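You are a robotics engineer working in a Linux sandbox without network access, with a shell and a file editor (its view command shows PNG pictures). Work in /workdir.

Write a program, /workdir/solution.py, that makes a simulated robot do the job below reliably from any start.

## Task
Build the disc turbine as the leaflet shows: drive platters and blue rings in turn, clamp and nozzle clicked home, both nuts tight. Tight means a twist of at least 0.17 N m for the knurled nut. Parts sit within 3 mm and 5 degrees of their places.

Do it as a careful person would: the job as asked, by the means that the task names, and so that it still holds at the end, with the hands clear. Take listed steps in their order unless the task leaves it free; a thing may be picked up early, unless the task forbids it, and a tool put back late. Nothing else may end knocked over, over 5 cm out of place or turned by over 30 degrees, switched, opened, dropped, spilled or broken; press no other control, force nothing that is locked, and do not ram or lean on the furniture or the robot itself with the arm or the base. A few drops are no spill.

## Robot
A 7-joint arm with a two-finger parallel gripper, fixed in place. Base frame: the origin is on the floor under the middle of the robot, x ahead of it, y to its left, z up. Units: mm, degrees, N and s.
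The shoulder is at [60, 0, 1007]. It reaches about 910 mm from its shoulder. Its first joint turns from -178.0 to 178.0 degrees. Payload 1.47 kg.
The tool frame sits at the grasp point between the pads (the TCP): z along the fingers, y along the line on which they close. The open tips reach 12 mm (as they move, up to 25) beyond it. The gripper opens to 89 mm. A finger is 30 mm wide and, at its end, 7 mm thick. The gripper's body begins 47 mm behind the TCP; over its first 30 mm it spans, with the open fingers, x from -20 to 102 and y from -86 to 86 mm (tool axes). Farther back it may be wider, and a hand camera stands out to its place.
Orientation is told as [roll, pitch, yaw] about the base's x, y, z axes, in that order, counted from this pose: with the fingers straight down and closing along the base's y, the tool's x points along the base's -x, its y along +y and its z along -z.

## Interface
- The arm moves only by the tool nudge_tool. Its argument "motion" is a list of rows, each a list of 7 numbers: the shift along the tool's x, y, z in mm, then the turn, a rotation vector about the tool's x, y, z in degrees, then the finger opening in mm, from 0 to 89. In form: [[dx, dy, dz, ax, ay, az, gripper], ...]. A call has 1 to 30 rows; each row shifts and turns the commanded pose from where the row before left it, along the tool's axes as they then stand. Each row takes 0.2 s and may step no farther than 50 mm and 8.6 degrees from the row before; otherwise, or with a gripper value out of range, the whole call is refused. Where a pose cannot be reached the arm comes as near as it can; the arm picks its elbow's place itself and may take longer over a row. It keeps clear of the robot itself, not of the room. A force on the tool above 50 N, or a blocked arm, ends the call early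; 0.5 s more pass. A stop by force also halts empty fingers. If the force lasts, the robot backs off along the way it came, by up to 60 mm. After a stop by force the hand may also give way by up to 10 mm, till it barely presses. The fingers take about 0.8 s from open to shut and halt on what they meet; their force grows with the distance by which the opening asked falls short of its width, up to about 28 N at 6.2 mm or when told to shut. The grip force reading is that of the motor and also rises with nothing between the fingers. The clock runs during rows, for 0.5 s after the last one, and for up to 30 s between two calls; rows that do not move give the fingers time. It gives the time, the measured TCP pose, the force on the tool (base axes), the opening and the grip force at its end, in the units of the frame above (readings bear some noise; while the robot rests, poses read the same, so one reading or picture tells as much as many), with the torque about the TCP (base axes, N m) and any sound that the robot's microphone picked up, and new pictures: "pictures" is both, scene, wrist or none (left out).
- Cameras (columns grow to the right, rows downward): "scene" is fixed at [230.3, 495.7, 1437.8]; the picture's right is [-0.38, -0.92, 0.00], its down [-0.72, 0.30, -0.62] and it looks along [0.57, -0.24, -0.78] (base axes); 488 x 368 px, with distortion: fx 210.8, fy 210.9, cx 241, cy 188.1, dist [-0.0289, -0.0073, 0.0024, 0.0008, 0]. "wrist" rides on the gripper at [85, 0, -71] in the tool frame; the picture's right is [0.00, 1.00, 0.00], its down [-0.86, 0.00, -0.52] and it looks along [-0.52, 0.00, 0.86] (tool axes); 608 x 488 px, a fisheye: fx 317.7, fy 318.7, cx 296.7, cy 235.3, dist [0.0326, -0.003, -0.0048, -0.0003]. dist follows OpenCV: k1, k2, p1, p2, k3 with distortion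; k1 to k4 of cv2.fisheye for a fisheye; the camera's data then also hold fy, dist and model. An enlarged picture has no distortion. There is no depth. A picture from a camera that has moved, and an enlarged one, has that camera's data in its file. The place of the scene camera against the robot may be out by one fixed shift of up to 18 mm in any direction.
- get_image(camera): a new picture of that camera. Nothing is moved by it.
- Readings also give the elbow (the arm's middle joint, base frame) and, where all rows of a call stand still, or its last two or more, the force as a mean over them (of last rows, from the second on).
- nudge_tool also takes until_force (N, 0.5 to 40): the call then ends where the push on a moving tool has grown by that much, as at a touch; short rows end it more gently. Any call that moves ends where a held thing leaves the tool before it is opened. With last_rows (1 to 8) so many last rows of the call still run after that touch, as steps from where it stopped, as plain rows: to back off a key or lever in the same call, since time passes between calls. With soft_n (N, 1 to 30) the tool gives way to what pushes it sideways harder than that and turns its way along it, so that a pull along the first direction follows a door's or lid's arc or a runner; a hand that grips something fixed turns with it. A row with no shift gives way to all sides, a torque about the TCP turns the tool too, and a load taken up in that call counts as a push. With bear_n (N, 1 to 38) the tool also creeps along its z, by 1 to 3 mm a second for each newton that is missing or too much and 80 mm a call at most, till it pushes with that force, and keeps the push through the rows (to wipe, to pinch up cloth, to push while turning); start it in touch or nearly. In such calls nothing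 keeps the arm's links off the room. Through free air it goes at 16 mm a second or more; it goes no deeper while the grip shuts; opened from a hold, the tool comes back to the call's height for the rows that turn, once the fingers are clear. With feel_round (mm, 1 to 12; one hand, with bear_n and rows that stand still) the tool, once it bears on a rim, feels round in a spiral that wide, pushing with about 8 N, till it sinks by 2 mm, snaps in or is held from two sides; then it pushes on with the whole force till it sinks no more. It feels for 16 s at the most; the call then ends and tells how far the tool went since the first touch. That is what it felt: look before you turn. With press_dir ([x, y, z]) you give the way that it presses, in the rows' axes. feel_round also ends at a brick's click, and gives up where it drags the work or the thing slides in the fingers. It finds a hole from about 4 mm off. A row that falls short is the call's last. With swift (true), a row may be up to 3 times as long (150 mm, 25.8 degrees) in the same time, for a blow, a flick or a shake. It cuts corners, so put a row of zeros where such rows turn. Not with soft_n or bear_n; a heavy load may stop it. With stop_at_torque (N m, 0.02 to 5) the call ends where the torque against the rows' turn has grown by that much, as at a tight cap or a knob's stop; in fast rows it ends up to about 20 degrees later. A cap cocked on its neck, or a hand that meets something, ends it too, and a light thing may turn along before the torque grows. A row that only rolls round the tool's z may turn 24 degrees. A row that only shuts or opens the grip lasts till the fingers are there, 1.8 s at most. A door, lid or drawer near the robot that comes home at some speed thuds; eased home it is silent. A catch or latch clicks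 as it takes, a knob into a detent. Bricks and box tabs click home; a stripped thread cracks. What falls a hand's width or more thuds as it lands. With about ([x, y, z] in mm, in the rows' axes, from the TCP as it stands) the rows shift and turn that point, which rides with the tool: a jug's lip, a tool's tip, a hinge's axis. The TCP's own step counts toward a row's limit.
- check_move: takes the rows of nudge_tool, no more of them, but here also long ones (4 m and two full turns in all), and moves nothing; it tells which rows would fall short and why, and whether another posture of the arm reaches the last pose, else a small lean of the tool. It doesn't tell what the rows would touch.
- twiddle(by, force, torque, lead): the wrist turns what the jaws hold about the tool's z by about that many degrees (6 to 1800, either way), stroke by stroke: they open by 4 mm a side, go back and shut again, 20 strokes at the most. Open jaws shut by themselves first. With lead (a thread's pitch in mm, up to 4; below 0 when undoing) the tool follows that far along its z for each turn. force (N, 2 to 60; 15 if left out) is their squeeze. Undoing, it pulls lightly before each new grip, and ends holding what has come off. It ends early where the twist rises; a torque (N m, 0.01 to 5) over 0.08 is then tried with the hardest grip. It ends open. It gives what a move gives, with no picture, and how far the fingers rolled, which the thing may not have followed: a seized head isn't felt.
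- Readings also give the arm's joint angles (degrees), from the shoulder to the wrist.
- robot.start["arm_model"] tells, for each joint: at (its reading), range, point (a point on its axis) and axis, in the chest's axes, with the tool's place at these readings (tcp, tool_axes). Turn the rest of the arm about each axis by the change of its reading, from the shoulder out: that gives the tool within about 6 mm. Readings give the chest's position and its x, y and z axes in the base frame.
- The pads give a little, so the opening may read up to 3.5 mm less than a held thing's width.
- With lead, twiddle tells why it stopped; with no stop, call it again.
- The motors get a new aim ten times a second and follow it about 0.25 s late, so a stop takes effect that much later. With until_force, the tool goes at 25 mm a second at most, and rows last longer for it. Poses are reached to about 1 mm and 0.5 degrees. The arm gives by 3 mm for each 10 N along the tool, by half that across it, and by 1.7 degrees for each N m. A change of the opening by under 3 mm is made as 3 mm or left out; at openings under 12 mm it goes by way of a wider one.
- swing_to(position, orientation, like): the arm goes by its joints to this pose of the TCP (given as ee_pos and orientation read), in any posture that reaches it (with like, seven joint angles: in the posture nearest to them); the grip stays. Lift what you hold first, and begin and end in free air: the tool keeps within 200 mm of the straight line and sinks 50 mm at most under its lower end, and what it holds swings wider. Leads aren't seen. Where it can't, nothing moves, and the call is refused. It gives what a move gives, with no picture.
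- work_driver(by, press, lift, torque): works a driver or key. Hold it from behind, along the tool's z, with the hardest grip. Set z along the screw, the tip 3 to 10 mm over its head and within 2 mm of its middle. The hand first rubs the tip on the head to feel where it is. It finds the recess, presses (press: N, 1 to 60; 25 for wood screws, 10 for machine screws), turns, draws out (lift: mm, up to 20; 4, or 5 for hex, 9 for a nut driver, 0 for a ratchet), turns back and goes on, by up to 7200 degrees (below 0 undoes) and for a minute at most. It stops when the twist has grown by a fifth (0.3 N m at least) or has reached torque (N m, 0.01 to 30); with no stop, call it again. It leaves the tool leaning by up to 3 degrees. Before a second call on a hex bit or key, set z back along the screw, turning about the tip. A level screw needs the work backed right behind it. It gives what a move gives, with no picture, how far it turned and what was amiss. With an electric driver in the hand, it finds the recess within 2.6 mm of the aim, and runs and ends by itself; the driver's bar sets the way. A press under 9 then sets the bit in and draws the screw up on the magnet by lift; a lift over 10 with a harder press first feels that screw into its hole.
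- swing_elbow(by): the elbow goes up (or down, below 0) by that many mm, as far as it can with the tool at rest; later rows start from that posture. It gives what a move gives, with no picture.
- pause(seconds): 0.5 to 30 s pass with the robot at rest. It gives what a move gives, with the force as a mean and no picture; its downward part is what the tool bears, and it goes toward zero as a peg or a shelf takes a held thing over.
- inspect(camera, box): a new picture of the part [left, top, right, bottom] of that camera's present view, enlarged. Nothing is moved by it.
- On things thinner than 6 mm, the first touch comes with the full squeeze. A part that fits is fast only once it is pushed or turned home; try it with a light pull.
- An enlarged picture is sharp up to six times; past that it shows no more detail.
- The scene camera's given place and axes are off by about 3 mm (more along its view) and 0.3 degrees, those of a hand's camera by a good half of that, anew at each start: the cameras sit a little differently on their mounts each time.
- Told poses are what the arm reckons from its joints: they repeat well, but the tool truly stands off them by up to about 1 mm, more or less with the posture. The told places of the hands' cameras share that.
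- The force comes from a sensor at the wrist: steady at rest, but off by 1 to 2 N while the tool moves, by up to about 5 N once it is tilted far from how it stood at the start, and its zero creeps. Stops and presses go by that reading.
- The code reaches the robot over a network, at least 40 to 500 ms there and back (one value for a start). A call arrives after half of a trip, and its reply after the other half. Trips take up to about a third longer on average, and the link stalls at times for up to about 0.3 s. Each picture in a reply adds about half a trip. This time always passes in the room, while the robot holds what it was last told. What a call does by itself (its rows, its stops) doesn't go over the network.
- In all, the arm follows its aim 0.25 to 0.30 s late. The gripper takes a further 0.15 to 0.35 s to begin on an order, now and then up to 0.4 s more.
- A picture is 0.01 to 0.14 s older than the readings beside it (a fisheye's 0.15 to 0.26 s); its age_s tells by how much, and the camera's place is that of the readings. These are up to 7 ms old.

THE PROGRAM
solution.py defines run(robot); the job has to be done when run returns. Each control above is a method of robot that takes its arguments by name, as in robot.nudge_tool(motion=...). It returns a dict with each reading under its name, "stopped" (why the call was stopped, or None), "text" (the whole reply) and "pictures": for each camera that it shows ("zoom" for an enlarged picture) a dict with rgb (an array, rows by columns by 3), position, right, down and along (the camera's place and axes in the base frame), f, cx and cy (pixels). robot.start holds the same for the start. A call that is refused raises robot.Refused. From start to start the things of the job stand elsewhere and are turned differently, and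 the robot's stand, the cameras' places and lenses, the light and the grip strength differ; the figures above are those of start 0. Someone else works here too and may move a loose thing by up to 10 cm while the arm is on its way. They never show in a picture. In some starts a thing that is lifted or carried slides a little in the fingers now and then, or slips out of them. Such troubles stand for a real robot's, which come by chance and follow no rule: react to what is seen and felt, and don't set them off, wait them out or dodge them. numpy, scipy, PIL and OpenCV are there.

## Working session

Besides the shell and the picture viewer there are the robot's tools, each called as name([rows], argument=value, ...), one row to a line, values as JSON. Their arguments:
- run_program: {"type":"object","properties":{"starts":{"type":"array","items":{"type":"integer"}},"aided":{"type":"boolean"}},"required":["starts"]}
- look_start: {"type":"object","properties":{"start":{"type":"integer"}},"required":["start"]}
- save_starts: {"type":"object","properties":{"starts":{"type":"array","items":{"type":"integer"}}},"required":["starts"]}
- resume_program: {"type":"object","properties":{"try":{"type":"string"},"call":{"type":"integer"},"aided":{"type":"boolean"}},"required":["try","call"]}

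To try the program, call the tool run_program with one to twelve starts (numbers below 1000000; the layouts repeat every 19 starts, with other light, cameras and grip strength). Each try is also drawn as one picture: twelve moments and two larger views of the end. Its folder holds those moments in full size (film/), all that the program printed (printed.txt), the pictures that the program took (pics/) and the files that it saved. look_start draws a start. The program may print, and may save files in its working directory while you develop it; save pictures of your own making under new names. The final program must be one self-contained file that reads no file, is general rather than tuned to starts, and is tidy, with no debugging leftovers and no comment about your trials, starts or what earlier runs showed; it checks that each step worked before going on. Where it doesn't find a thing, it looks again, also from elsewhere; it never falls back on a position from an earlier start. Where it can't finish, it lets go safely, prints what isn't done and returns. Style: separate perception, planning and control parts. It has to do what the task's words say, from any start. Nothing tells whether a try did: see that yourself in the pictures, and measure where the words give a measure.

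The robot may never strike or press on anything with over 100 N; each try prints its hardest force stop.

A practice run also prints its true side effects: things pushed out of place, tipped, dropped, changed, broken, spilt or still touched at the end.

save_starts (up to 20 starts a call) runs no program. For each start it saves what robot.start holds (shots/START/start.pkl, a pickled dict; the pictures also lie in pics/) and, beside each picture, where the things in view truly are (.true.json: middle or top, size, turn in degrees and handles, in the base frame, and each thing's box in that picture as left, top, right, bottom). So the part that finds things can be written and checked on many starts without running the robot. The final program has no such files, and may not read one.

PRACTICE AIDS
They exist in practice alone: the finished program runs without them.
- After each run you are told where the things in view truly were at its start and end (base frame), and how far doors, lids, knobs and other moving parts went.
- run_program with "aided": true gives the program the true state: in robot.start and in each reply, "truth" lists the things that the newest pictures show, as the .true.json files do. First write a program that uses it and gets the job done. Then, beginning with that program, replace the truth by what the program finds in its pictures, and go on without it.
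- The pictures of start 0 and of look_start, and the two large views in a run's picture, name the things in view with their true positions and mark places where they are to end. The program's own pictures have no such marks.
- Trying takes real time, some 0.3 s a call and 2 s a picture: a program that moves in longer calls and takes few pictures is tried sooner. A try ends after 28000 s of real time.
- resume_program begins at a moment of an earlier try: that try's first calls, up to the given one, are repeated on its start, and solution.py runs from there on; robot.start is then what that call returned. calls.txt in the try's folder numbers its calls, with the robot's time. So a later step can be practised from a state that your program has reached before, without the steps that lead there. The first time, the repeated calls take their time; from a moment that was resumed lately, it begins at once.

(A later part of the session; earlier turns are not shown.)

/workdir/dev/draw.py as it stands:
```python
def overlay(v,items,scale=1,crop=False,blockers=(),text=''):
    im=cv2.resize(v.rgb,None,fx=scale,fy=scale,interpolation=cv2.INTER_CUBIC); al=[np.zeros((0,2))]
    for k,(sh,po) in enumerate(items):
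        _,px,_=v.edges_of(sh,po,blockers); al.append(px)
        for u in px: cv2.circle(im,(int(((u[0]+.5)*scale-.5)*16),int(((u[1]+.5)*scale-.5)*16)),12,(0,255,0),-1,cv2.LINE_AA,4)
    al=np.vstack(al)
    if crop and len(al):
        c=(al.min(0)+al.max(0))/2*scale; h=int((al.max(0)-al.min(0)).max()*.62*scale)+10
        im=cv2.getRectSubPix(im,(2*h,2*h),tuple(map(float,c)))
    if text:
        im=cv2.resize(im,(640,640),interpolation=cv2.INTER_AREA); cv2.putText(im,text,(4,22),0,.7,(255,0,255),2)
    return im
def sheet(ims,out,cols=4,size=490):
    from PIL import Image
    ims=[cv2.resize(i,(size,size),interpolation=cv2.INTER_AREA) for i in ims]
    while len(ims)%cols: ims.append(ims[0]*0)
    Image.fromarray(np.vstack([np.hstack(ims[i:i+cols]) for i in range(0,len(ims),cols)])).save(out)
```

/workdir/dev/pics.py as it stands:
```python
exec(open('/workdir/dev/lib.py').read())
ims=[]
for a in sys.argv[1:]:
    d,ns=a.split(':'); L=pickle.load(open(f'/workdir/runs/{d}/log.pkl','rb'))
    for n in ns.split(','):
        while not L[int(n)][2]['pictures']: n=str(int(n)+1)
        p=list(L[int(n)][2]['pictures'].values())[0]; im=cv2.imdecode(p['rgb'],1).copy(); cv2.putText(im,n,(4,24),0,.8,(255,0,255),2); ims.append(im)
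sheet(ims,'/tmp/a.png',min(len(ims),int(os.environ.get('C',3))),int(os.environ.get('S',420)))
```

```bash
cd /workdir && sed -n 455,505p runs/026_start304/printed.txt | cut -c1-220; tail -40 runs/026_start304/printed.txt | cut -c1-250; cat dev/lib.py; cat dev/wrap.py
```

```text
#271 r2 inspect
     fit cover score 0.68 at [422.86 277.18 798.62] yaw 137.1 tilt 0.1 change [ -0.03   0.28 -14.81  -0.06   0.    -0.27]
   error [-0.03  0.27 -0.81] 0.1
== nut 1
   grasps 48 cost 1.3 lean 0 side 300 0.1s
#272 r3 nudge_tool {'motion': 15} t=634.7 p=[414.3, 157.1, 879.8] o=[-0.1, -0.2, -43.6] F=[-0.6, -0.3, -0.3] T=[0.05, -0.09, 0.0] w=35.7 g=0.0 J=[-2, -9, 26, 142, 5, 47, -117] mean force: [-0.56, -0.26, -0.16]
#273 r2 inspect
     fit nut score 0.72 at [415.77 157.14 739.82] yaw -0.0 tilt 0.0 change [ 0.78  0.05  0.38  0.    0.   -0.  ]
#274 r5 nudge_tool {'motion': 21, 'until_force': 6.0} t=639.9 p=[415.2, 157.5, 795.1] o=[-0.1, -0.2, -43.6] F=[-0.8, -0.1, 0.2] T=[0.02, -0.12, 0.01] w=35.7 g=0.0 J=[-2, 4, 26, 146, -4, 31, -110] mean force: [-0.84, -0.2
   lower [-0.6  0.4 20. ]
#275 r2 inspect
     fit nut score 0.09 at [417.43 160.03 740.03] yaw -0.0 tilt 0.0 change [ 1.66  2.89  0.21  0.   -0.    0.  ]
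nut 1: it is no longer where it was seen
#276 r2 nudge_tool {'motion': 8} t=642.6 p=[415.6, 157.0, 879.5] o=[-0.1, -0.2, -43.6] F=[-0.8, -0.3, -0.1] T=[0.04, -0.12, 0.0] w=36.0 g=0.1 J=[-2, -9, 25, 141, 5, 47, -116] mean force: [-0.95, -0.41, -0.09]
#277 r2 nudge_tool {'motion': 5} t=644.3 p=[407.3, 153.6, 899.5] o=[0.2, 0.2, -41.4] F=[-1.2, 0.1, 0.0] T=[0.0, -0.17, 0.0] w=88.7 g=0.0 J=[-1, -13, 24, 142, 7, 51, -120] mean force: [-1.25, 0.02, 0.15]
#278 r1 inspect
#279 r6 nudge_tool {'motion': 30} t=651.4 p=[407.6, 153.3, 899.5] o=[0.0, -0.1, 91.3] F=[-0.5, 0.0, 0.1] T=[0.01, -0.07, 0.0] w=88.7 g=0.1 J=[-38, -24, 59, 140, 25, 55, 92] 
#280 r1 nudge_tool {'motion': 3} t=652.7 p=[407.7, 153.4, 899.6] o=[0.0, -0.1, 88.7] F=[-1.0, 0.0, -0.1] T=[0.01, -0.15, -0.01] w=88.7 g=0.1 J=[-38, -24, 60, 140, 26, 55, 95] mean force: [-1.0, -0.06, -0.03]
#281 r2 inspect
   stray nut near [416. 157. 755.] score 0.00 mid [415.77 157.14 765.82] tilt 0 13s
#282 r11 nudge_tool {'motion': 30} t=673.0 p=[111.1, 462.8, 939.9] o=[0.1, 7.6, -50.6] F=[-1.5, -0.5, -0.1] T=[0.08, -0.19, -0.03] w=88.7 g=0.1 J=[22, -5, 59, 126, 13, 52, -56] 
#283 r3 nudge_tool {'motion': 11} t=676.0 p=[-25.4, 482.3, 950.5] o=[-0.2, 10.3, 10.0] F=[-1.2, -0.3, -0.2] T=[0.05, -0.16, 0.0] w=88.7 g=0.1 J=[32, 13, 68, 114, -2, 62, -90] mean force: [-1.18, -0.19, -0.19]
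#284 r2 get_image
#285 r2 nudge_tool {'motion': 8} t=678.5 p=[145.0, 482.6, 950.5] o=[0.1, 10.0, -9.7] F=[-1.4, -0.2, 0.2] T=[0.03, -0.21, 0.0] w=88.7 g=0.1 J=[18, 10, 61, 114, 2, 61, -92] mean force: [-1.22, -0.28, 0.09]
#286 r2 get_image
#287 r1 nudge_tool {'motion': 8} t=681.1 p=[304.7, 424.4, 950.2] o=[0.1, 10.1, -30.0] F=[-1.0, -0.3, 0.2] T=[0.06, -0.15, -0.02] w=88.7 g=0.1 J=[7, 8, 51, 114, 4, 61, -94] mean force: [-1.05, -0.16, -0.05]
#288 r2 get_image
#289 r2 nudge_tool {'motion': 8} t=683.7 p=[435.2, 314.7, 949.9] o=[0.1, 10.2, -50.0] F=[-1.1, -0.1, 0.1] T=[0.01, -0.15, -0.02] w=88.7 g=0.0 J=[-4, 7, 41, 114, 6, 61, -96] mean force: [-1.07, -0.17, -0.09]
#290 r2 get_image
#291 r2 nudge_tool {'motion': 8} t=686.3 p=[520.5, 167.4, 950.1] o=[0.0, 10.2, -70.1] F=[-1.3, 0.1, -0.2] T=[-0.01, -0.18, -0.03] w=88.7 g=0.0 J=[-14, 6, 30, 114, 8, 62, -97] mean force: [-1.27, -0.14, -0.24]
#292 r2 get_image
#293 r2 nudge_tool {'motion': 8} t=688.9 p=[549.6, 0.3, 950.0] o=[0.1, 9.8, -90.0] F=[-1.2, -0.3, 0.2] T=[0.03, -0.16, -0.03] w=88.7 g=0.1 J=[-23, 5, 20, 114, 9, 62, -98] mean force: [-1.05, -0.26, -0.16]
#294 r2 get_image
#295 r2 nudge_tool {'motion': 8} t=691.5 p=[520.2, -167.5, 950.0] o=[0.0, 9.9, -110.1] F=[-0.8, -0.1, 0.3] T=[0.02, -0.11, -0.03] w=88.7 g=0.1 J=[-33, 5, 9, 114, 10, 62, -99] mean force: [-1.05, -0.28, 0.21]
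#296 r2 get_image
#297 r1 nudge_tool {'motion': 8} t=694.1 p=[435.1, -314.7, 949.8] o=[0.0, 10.0, -130.0] F=[-1.0, -0.2, -0.2] T=[0.04, -0.13, -0.02] w=88.7 g=0.1 J=[-43, 5, -2, 114, 12, 62, -100] mean force: [-1.3, -0.48, -0.25]
#298 r2 get_image
#299 r2 nudge_tool {'motion': 8} t=696.7 p=[304.9, -424.3, 949.7] o=[0.0, 10.1, -149.9] F=[-1.4, -0.4, -0.4] T=[0.06, -0.2, -0.01] w=88.7 g=0.2 J=[-52, 5, -12, 114, 13, 62, -101] mean force: [-1.5, -0.42, -0.16]
#300 r2 get_image
#301 r3 nudge_tool {'motion': 23} t=702.3 p=[448.7, 297.1, 979.8] o=[0.0, 0.1, -52.6] F=[-0.9, -0.3, 0.2] T=[0.05, -0.13, -0.01] w=88.7 g=0.0 J=[4, 4, 34, 111, -2, 66, -88] 
#302 r1 swing_to {'position': [449.43, 297.14, 980.0], 'orientation': [0.0, 0.0, -52.67], 'like': [37.33, 0.0, 0.0, 110.0, 0.0, 70.0, -90.0]} t=703.9 p=[449.1, 297.4, 980.2] o=[0.0, 0.1, -52.7] F=[-1.2, -0.1, 0.2] T=[0.0
#303 r2 nudge_tool {'motion': 8} t=708.4 p=[347.9, 216.0, 899.3] o=[0.0, 0.1, -28.0] F=[-1.2, -0.5, -0.3] T=[0.07, -0.17, 0.0] w=88.7 g=0.0 J=[37, -16, 0, 145, 0, 51, -115] mean force: [-1.23, -0.29, -0.2]
#304 r1 inspect
#305 r4 nudge_tool {'motion': 30} t=715.4 p=[347.8, 216.2, 899.6] o=[0.0, 0.0, 104.7] F=[-1.0, 0.0, -0.2] T=[0.0, -0.14, 0.0] w=88.7 g=0.0 J=[6, -19, 30, 145, 12, 52, 103] 
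#306 r1 nudge_tool {'motion': 3} t=716.7 p=[347.9, 216.1, 899.8] o=[-0.1, 0.0, 102.1] F=[-1.3, -0.6, -0.2] T=[0.1, -0.18, 0.0] w=88.7 g=0.0 J=[6, -19, 31, 145, 12, 52, 105] mean force: [-1.42, -0.61, -0.24]
#307 r1 inspect
   stray nut near [344. 214. 755.] score 0.39 mid [342.95 209.46 750.27] tilt 177 10s
#308 r8 nudge_tool {'motion': 8} t=729.4 p=[464.3, 294.0, 899.4] o=[0.0, 0.0, 101.1] F=[-1.2, -0.3, -0.4] T=[0.05, -0.16, 0.0] w=88.7 g=0.0 J=[4, 12, 34, 116, -8, 54, 121] mean force: [-1.07, -0.05, -0.55]
#309 r1 inspect
#310 r5 nudge_tool {'motion': 30} t=736.4 p=[464.4, 294.9, 899.5] o=[0.2, 0.0, -31.4] F=[-1.1, -0.1, -0.6] T=[0.04, -0.15, 0.01] w=88.7 g=0.1 J=[-24, 22, 66, 116, -24, 57, -96] 
#311 r1 nudge_tool {'motion': 3} t=737.7 p=[464.8, 294.7, 899.6] o=[0.2, -0.1, -29.1] F=[-1.3, 0.0, -0.5] T=[0.01, -0.19, 0.0] w=88.7 g=0.0 J=[-24, 22, 66, 116, -24, 57, -98] mean force: [-1.42, 0.0, -0.45]
#503 r2 inspect
#504 r5 nudge_tool {'motion': 30} t=1347.6 p=[294.9, 616.5, 899.8] o=[0.0, 0.0, 136.4] F=[-1.1, -0.3, -0.7] T=[0.04, -0.15, -0.01] w=88.7 g=0.2 J=[89, 46, -33, 67, 24, 73, 101] 
#505 r1 nudge_tool {'motion': 3} t=1348.9 p=[295.1, 616.4, 899.9] o=[0.0, 0.0, 134.3] F=[-0.4, 0.1, -0.9] T=[-0.01, -0.05, 0.0] w=88.7 g=0.1 J=[89, 46, -34, 67, 25, 73, 103] mean force: [-0.56, -0.06, -0.87]
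#506 r2 inspect
   stray nut near [312. 664. 744.] score 0.00 mid [312.   664.   754.94] tilt 0 9s
#507 r6 nudge_tool {'motion': 5} t=1359.5 p=[270.1, 625.4, 899.9] o=[0.1, -0.1, 136.2] F=[-0.3, -0.4, -0.3] T=[0.06, -0.03, -0.01] w=88.7 g=0.0 J=[91, 46, -33, 67, 24, 73, 104] mean force: [-0.49, -0.31, -0.45]
#508 r1 inspect
#509 r5 nudge_tool {'motion': 30} t=1366.6 p=[244.8, 550.6, 900.2] o=[0.2, -0.2, 3.8] F=[-0.8, -0.4, -1.0] T=[0.05, -0.12, -0.01] w=88.7 g=0.2 J=[68, 24, 4, 96, -2, 60, -111] 
#510 r2 nudge_tool {'motion': 3} t=1367.9 p=[245.1, 549.9, 900.0] o=[0.1, -0.1, 6.3] F=[-0.8, 0.1, -0.7] T=[-0.01, -0.1, -0.01] w=88.7 g=0.1 J=[68, 24, 4, 96, -2, 60, -114] mean force: [-0.76, -0.05, -0.75]
#511 r2 inspect
   stray nut near [290. 686. 744.] score 0.00 mid [290.   686.   754.94] tilt 0 9s
#512 r9 nudge_tool {'motion': 28} t=1383.2 p=[497.3, -276.8, 899.8] o=[0.3, 0.1, -97.2] F=[-0.6, -0.2, -0.3] T=[0.03, -0.07, -0.01] w=88.7 g=0.1 J=[4, 16, -40, 112, 13, 56, -124] mean force: [-0.62, -0.26, -0.41]
#513 r2 inspect
#514 r5 nudge_tool {'motion': 30} t=1390.2 p=[497.7, -276.6, 899.7] o=[-0.2, 0.0, 35.3] F=[-0.6, -0.1, -0.7] T=[0.01, -0.08, 0.0] w=88.7 g=0.1 J=[33, 42, -79, 109, 44, 68, 82] 
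#515 r2 nudge_tool {'motion': 3} t=1391.5 p=[497.7, -276.6, 899.6] o=[-0.2, 0.1, 32.9] F=[-0.4, 0.2, -0.6] T=[-0.03, -0.04, -0.01] w=88.7 g=0.0 J=[33, 42, -80, 109, 45, 69, 84] mean force: [-0.59, 0.2, -0.54]
#516 r1 inspect
   stray nut near [ 654. -372.  761.] score 0.00 mid [ 654.   -372.    771.94] tilt 0 8s
#517 r7 nudge_tool {'motion': 6} t=1401.7 p=[472.0, -261.8, 979.8] o=[-0.2, 0.1, 57.9] F=[-0.6, 0.0, -0.3] T=[0.03, -0.09, -0.01] w=88.7 g=0.1 J=[45, 31, -91, 110, 33, 74, 66] 
#518 r2 swing_to {'position': [474.45, -261.09, 980.0], 'orientation': [0.0, 0.0, 57.8], 'like': [-32.2, 0.0, 0.0, 110.0, 0.0, 70.0, 90.0]} t=1404.7 p=[474.5, -261.3, 980.7] o=[0.1, -0.1, 57.8] F=[-0.7, 0.0, -0.5] T=[0.0, -0.09, 0.0] w=88.7 g=0.1 J=[
#519 r2 nudge_tool {'motion': 8} t=1407.0 p=[465.5, -255.6, 899.5] o=[0.0, -0.2, 32.9] F=[-0.5, -0.1, -0.3] T=[0.01, -0.05, -0.01] w=88.7 g=0.0 J=[-28, 6, -4, 121, 1, 52, 114] mean force: [-0.31, -0.08, -0.29]
#520 r1 inspect
#521 r5 nudge_tool {'motion': 30} t=1414.0 p=[449.3, -244.9, 899.5] o=[0.0, -0.1, -99.8] F=[-0.7, -0.3, -0.5] T=[0.05, -0.09, -0.01] w=88.7 g=0.0 J=[-34, 3, 2, 125, 0, 52, -112] 
#522 r1 nudge_tool {'motion': 3} t=1415.4 p=[449.3, -245.0, 899.4] o=[-0.1, -0.1, -97.2] F=[-0.9, -0.3, -0.3] T=[0.06, -0.11, -0.01] w=88.7 g=0.0 J=[-34, 3, 2, 125, 0, 52, -115] mean force: [-0.9, -0.24, -0.11]
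#523 r2 inspect
   stray nut near [ 676. -388.  761.] score 0.00 mid [ 676.   -388.    771.94] tilt 0 8s
#524 r7 nudge_tool {'motion': 5} t=1426.0 p=[484.1, -264.5, 899.1] o=[-0.1, -0.1, -97.2] F=[-1.0, -0.1, -0.7] T=[0.01, -0.13, -0.01] w=88.7 g=0.0 J=[-39, 10, 7, 116, -2, 54, -114] mean force: [-0.71, -0.22, -0.56]
#525 r2 inspect
#526 r6 nudge_tool {'motion': 30} t=1433.0 p=[484.1, -263.9, 899.2] o=[0.1, -0.1, 35.7] F=[-0.6, 0.4, -0.3] T=[-0.05, -0.07, -0.01] w=88.7 g=0.0 J=[-20, 10, -13, 116, 3, 54, 110] 
#527 r1 nudge_tool {'motion': 3} t=1434.3 p=[484.1, -264.1, 899.3] o=[0.1, -0.1, 33.1] F=[-0.8, 0.0, -0.6] T=[0.0, -0.09, -0.01] w=88.7 g=0.1 J=[-19, 10, -13, 116, 3, 54, 113] mean force: [-0.78, 0.09, -0.62]
#528 r1 inspect
   stray nut near [ 632. -356.  784.] score 0.00 mid [ 632.   -356.    794.94] tilt 0 8s
#529 r7 nudge_tool {'motion': 5} t=1444.2 p=[481.7, -267.1, 899.3] o=[0.1, -0.1, 32.6] F=[-0.8, -0.2, -0.1] T=[0.03, -0.09, -0.01] w=88.7 g=0.1 J=[-20, 10, -13, 116, 3, 54, 113] mean force: [-0.63, -0.11, -0.27]
#530 r1 inspect
#531 r5 nudge_tool {'motion': 30} t=1451.2 p=[448.0, -246.2, 900.0] o=[0.2, 0.0, -100.1] F=[-0.4, 0.1, -0.8] T=[-0.02, -0.03, -0.01] w=88.7 g=0.1 J=[-29, 3, -3, 126, 0, 52, -113] 
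#532 r1 nudge_tool {'motion': 3} t=1452.6 p=[448.1, -246.2, 899.9] o=[0.2, 0.0, -97.4] F=[-0.6, -0.2, -0.7] T=[0.03, -0.07, -0.01] w=88.7 g=0.1 J=[-29, 3, -3, 126, 0, 52, -115] mean force: [-0.59, -0.24, -0.63]
#533 r2 inspect
   stray nut near [ 698. -404.  761.] score 0.00 mid [ 698.   -404.    771.94] tilt 0 7s
Giving up: the nut was not found. Not done: nut 1, nut 2.
#534 r7 nudge_tool {'motion': 4} t=1461.7 p=[448.1, -246.2, 939.3] o=[0.2, 0.0, -97.4] F=[-0.9, 0.1, -0.5] T=[-0.01, -0.12, -0.01] w=88.7 g=0.0 J=[-29, 0, -3, 122, 0, 58, -115] 
                                                                                                                                                                                                                                                          
import sys,pickle,glob,time,os
for f in sorted(glob.glob('/workdir/src/[a-y]_*.py')): exec(compile(open(f).read(),f,'exec'))
from PIL import Image
def rpy(p,o): return make_pose(p,Rotation.from_euler('xyz',o,degrees=True).as_matrix()@FINGERS_DOWN)
exec(open('/workdir/dev/draw.py').read())
np.set_printoptions(precision=2, suppress=True, linewidth=200)
def load_log(d):
    L=pickle.load(open(f'/workdir/runs/{d}/log.pkl','rb')); out=[]; last=None
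    for n,k,r in L:
        if 'ee_pos' in r: last=r
        for c,p in r.get('pictures',{}).items():
            if c!='scene':
                p['rgb']=cv2.imdecode(p['rgb'],1); p['tool']=(last['ee_pos'],last['orientation']); p['width']=last['width']; p['truth']=r.get('truth') or []
        out.append((n,k,r))
    return out
def view_of(p,err=np.eye(4)): return View.of(p,err,[(hand_shape(round(p.get('width',89))),rpy(*p['tool']))])
def surveys():
    for f in sorted(glob.glob('/workdir/runs/007*/survey.pkl')): yield f.split('/')[-2],pickle.load(open(f,'rb'))
    for f in sorted(glob.glob('/workdir/runs/*/log.pkl')):
        d=f.split('/')[-2]; c=f'/workdir/runs/{d}/survey.pkl'
        if d<'009': continue
        if not os.path.exists(c):
            L=load_log(d); P=[r['pictures']['wrist'] for n,k,r in L[:21] if n=='get_image']
            pickle.dump(P if len(P)==9 and L[1][0]=='swing_to' else None,open(c,'wb'))
        P=pickle.load(open(c,'rb'))
        if P: yield d,P


# ---------------- development wrapper ----------------
import pickle as _pk, time as _tm, re as _re, traceback as _tb
np.set_printoptions(precision=2, suppress=True, linewidth=200)
_LOG, _IMS = [], []
_STD = ('time_s','ee_pos','orientation','wrist_force','ft_torque','width','grip_force','joint angles','elbow','chest','joints allow')
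_TR = {}
def _truth(r):
    out = []
    for t in r.get('truth') or []:
        if 'centre' not in t: continue
        p = np.array([*t['centre'], t.get('tilt', 0)], float); old = _TR.setdefault(t['name'], [])
        if not any(np.linalg.norm(q - p) < 1.5 for q in old):
            old.append(p)
            if len(_LOG) > 24: out.append(f"{t['name']} {p.astype(int).tolist()} y{t.get('yaw')}")
    if out: print('       truth', '; '.join(out))
class _Proxy:
    def __init__(s, r): s._r = r; s.start = r.start; s.Refused = r.Refused; _LOG.append(('start', {}, s._slim(r.start)))
    def _slim(s, r):
        r = dict(r); r['pictures'] = {k: {**p, 'rgb': cv2.imencode('.png', p['rgb'])[1]} for k, p in (r.get('pictures') or {}).items()}
        return r
    def __getattr__(s, name):
        f = getattr(s._r, name)
        def call(**kw):
            _t = _tm.time(); r = f(**kw); _t = _tm.time() - _t; _LOG.append((name, kw, s._slim(r)))
            a = {k: (len(v) if k == 'motion' else np.round(v, 2).tolist() if not isinstance(v, str) else v) for k, v in kw.items()}
            extra = ' | '.join(l for l in r['text'].splitlines() if l.strip() and not l.startswith(_STD))
            if name in ('inspect', 'get_image'): print(f'#{len(_LOG)-1} r{_t:.0f} {name}'); _truth(r)
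            elif 'ee_pos' not in r: print(f'#{len(_LOG)-1} {name} {a} {extra}')
            else: print(f"#{len(_LOG)-1} r{_t:.0f} {name} {a} t={r.get('time_s')} p={r['ee_pos']} o={r['orientation']} F={r['wrist_force']} T={r['ft_torque']} w={r['width']} g={r['grip_force']} J={np.rint(r['joint angles']).astype(int).tolist()} {extra}")
            return r
        return call
def _spy(name):
    f = getattr(Matcher, name)
    def g(self, guesses, *a, **k):
        pose, score = f(self, guesses, *a, **k)
        if len(self.views) == 1 and self.views[0].fisheye is None:
            nm = next((q.name for q in KINDS if q.shape is self.shape), '?')
            d = self.change_between(guesses[len(guesses)//2], pose)
            print(f'     fit {nm} score {score:.2f} at {pose[:3,3]} yaw {yaw_of(pose):.1f} tilt {tilt_of(pose):.1f} change {d}')
            _IMS.append(cv2.resize(overlay(self.views[0], [(self.shape, pose)], 2, False, self.blockers, f'#{len(_LOG)-1} {nm} {score:.2f}'), (400, 400), interpolation=cv2.INTER_AREA))
        return pose, score
    setattr(Matcher, name, g)
_spy('best_fit')
_cal = calibrate_camera
def calibrate_camera(*a):
    e, b = _cal(*a); print('     mount', e[:3,3], turn_vector(e[:3,:3]), 'base', b.pose[:3,3], round(yaw_of(b.pose), 2), round(b.score, 2)); return e, b
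def _after(obj, name, show):
    f = getattr(obj, name)
    def g(self, *a, **k):
        t = _tm.time(); r = f(self, *a, **k); show(self, a, r, _tm.time() - t); return r
    setattr(obj, name, g)
_complete = Builder.complete
def _c(self, step): print('==', step.name); return _complete(self, step)
Builder.complete = _c
_after(Arm, 'lower', lambda s, a, r, t: print('   lower', (s.pose[:3,3] - a[0][:3,3]).round(1)))
_after(Builder, 'sight_on_seat', lambda s, a, r, t: print('   error', r.pose[:3,3] - s.layout.seat_of(a[0])[:3,3], round(tilt_of(r.pose), 1)))
_after(Scout, 'take_stock', lambda s, a, r, t: print('   stock', ' '.join(f'{q.kind.name[:3]}{q.pose[:2,3].round().astype(int).tolist()}{q.score:.2f}' for q in s.layout.things())))
_after(Planner, 'grasps', lambda s, a, r, t: print(f'   grasps {len(r)} cost {r[0].cost:.1f} lean {lean_of(r[0].tool):.0f} side {s.space.side_of(r[0].tool):.0f} {t:.1f}s'))
_after(Planner, 'dragging', lambda s, a, r, t: print('drag:', r[0][:3,3].round(), r[1].round()))
_stray, _STRAYS = find_stray, []
def find_stray(views, kind, point, span, heights, known):
    t = _tm.time(); r = _stray(views, kind, point, span, heights, known)
    print(f'   stray {kind.name} near {point.round()} score {r.score:.2f} mid {carry(r.pose, (0,0,kind.shape.height/2))} tilt {tilt_of(r.pose):.0f} {_tm.time()-t:.0f}s')
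    _STRAYS.append(dict(call=len(_LOG)-1, views=[(cv2.imencode('.png', v.rgb)[1], v.focal, v.centre, v.camera, v.blockers[0][1]) for v in views], kind=kind.name, point=point, span=span, heights=heights, known=[(q.kind.name, q.pose, q.score) for q in known], truth=[t for e in _LOG[-4:] for t in e[2].get('truth') or []]))
    for v in views: _IMS.append(cv2.resize(overlay(v, [(kind.shape, r.pose)], 2, False, blockers_near(point, known), f'#{len(_LOG)-1} stray {kind.name} {r.score:.2f}'), (400, 400), interpolation=cv2.INTER_AREA))
    return r
_run = run
def run(robot):
    t0 = _tm.time()
    try: _run(_Proxy(robot))
    except Exception: print(_tb.format_exc())
    finally:
        _pk.dump(_LOG, open('log.pkl', 'wb')); _pk.dump(_STRAYS, open('strays.pkl', 'wb'))
        for i in range(0, len(_IMS), 20): sheet(_IMS[i:i+20], f'fits{i//20}.jpg', 5, 400)
        print(" "*1990, "real", round(_tm.time()-t0), "calls", len(_LOG))
```

View /workdir/runs/026_start304/film.png

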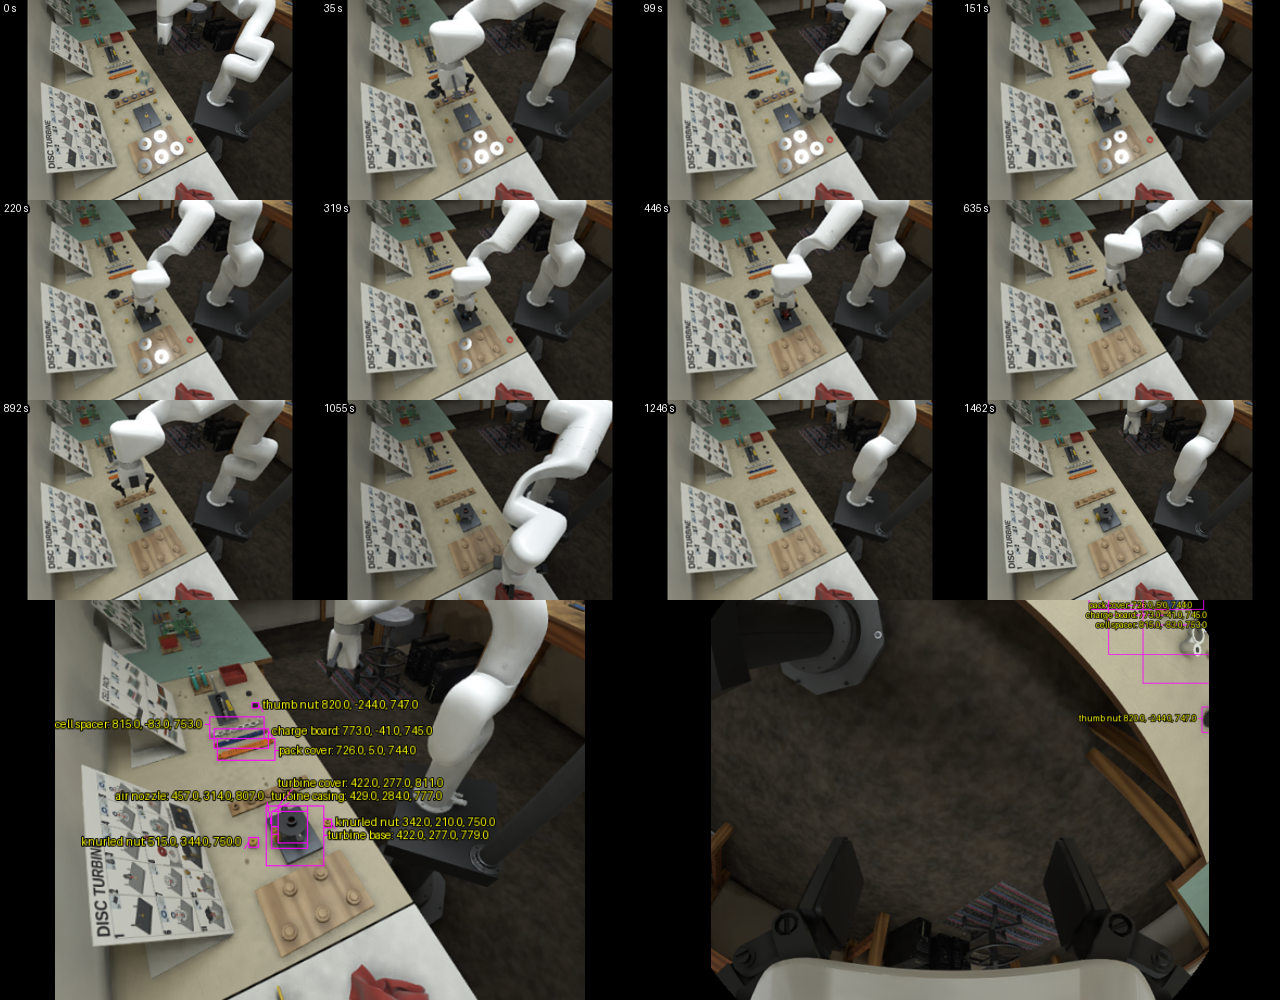

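```bash
cd /workdir && python3 dev/pics.py 026_start304:273,275,304,307 && cp /tmp/a.png /tmp/b.png && CROP=1 S=700 python3 dev/tstray.py 026_start304:2
```

```text
026_start304 2 nut [344. 214. 755.] 0.39 [343.  209.5 750.3] 177 truth set() 11s
```

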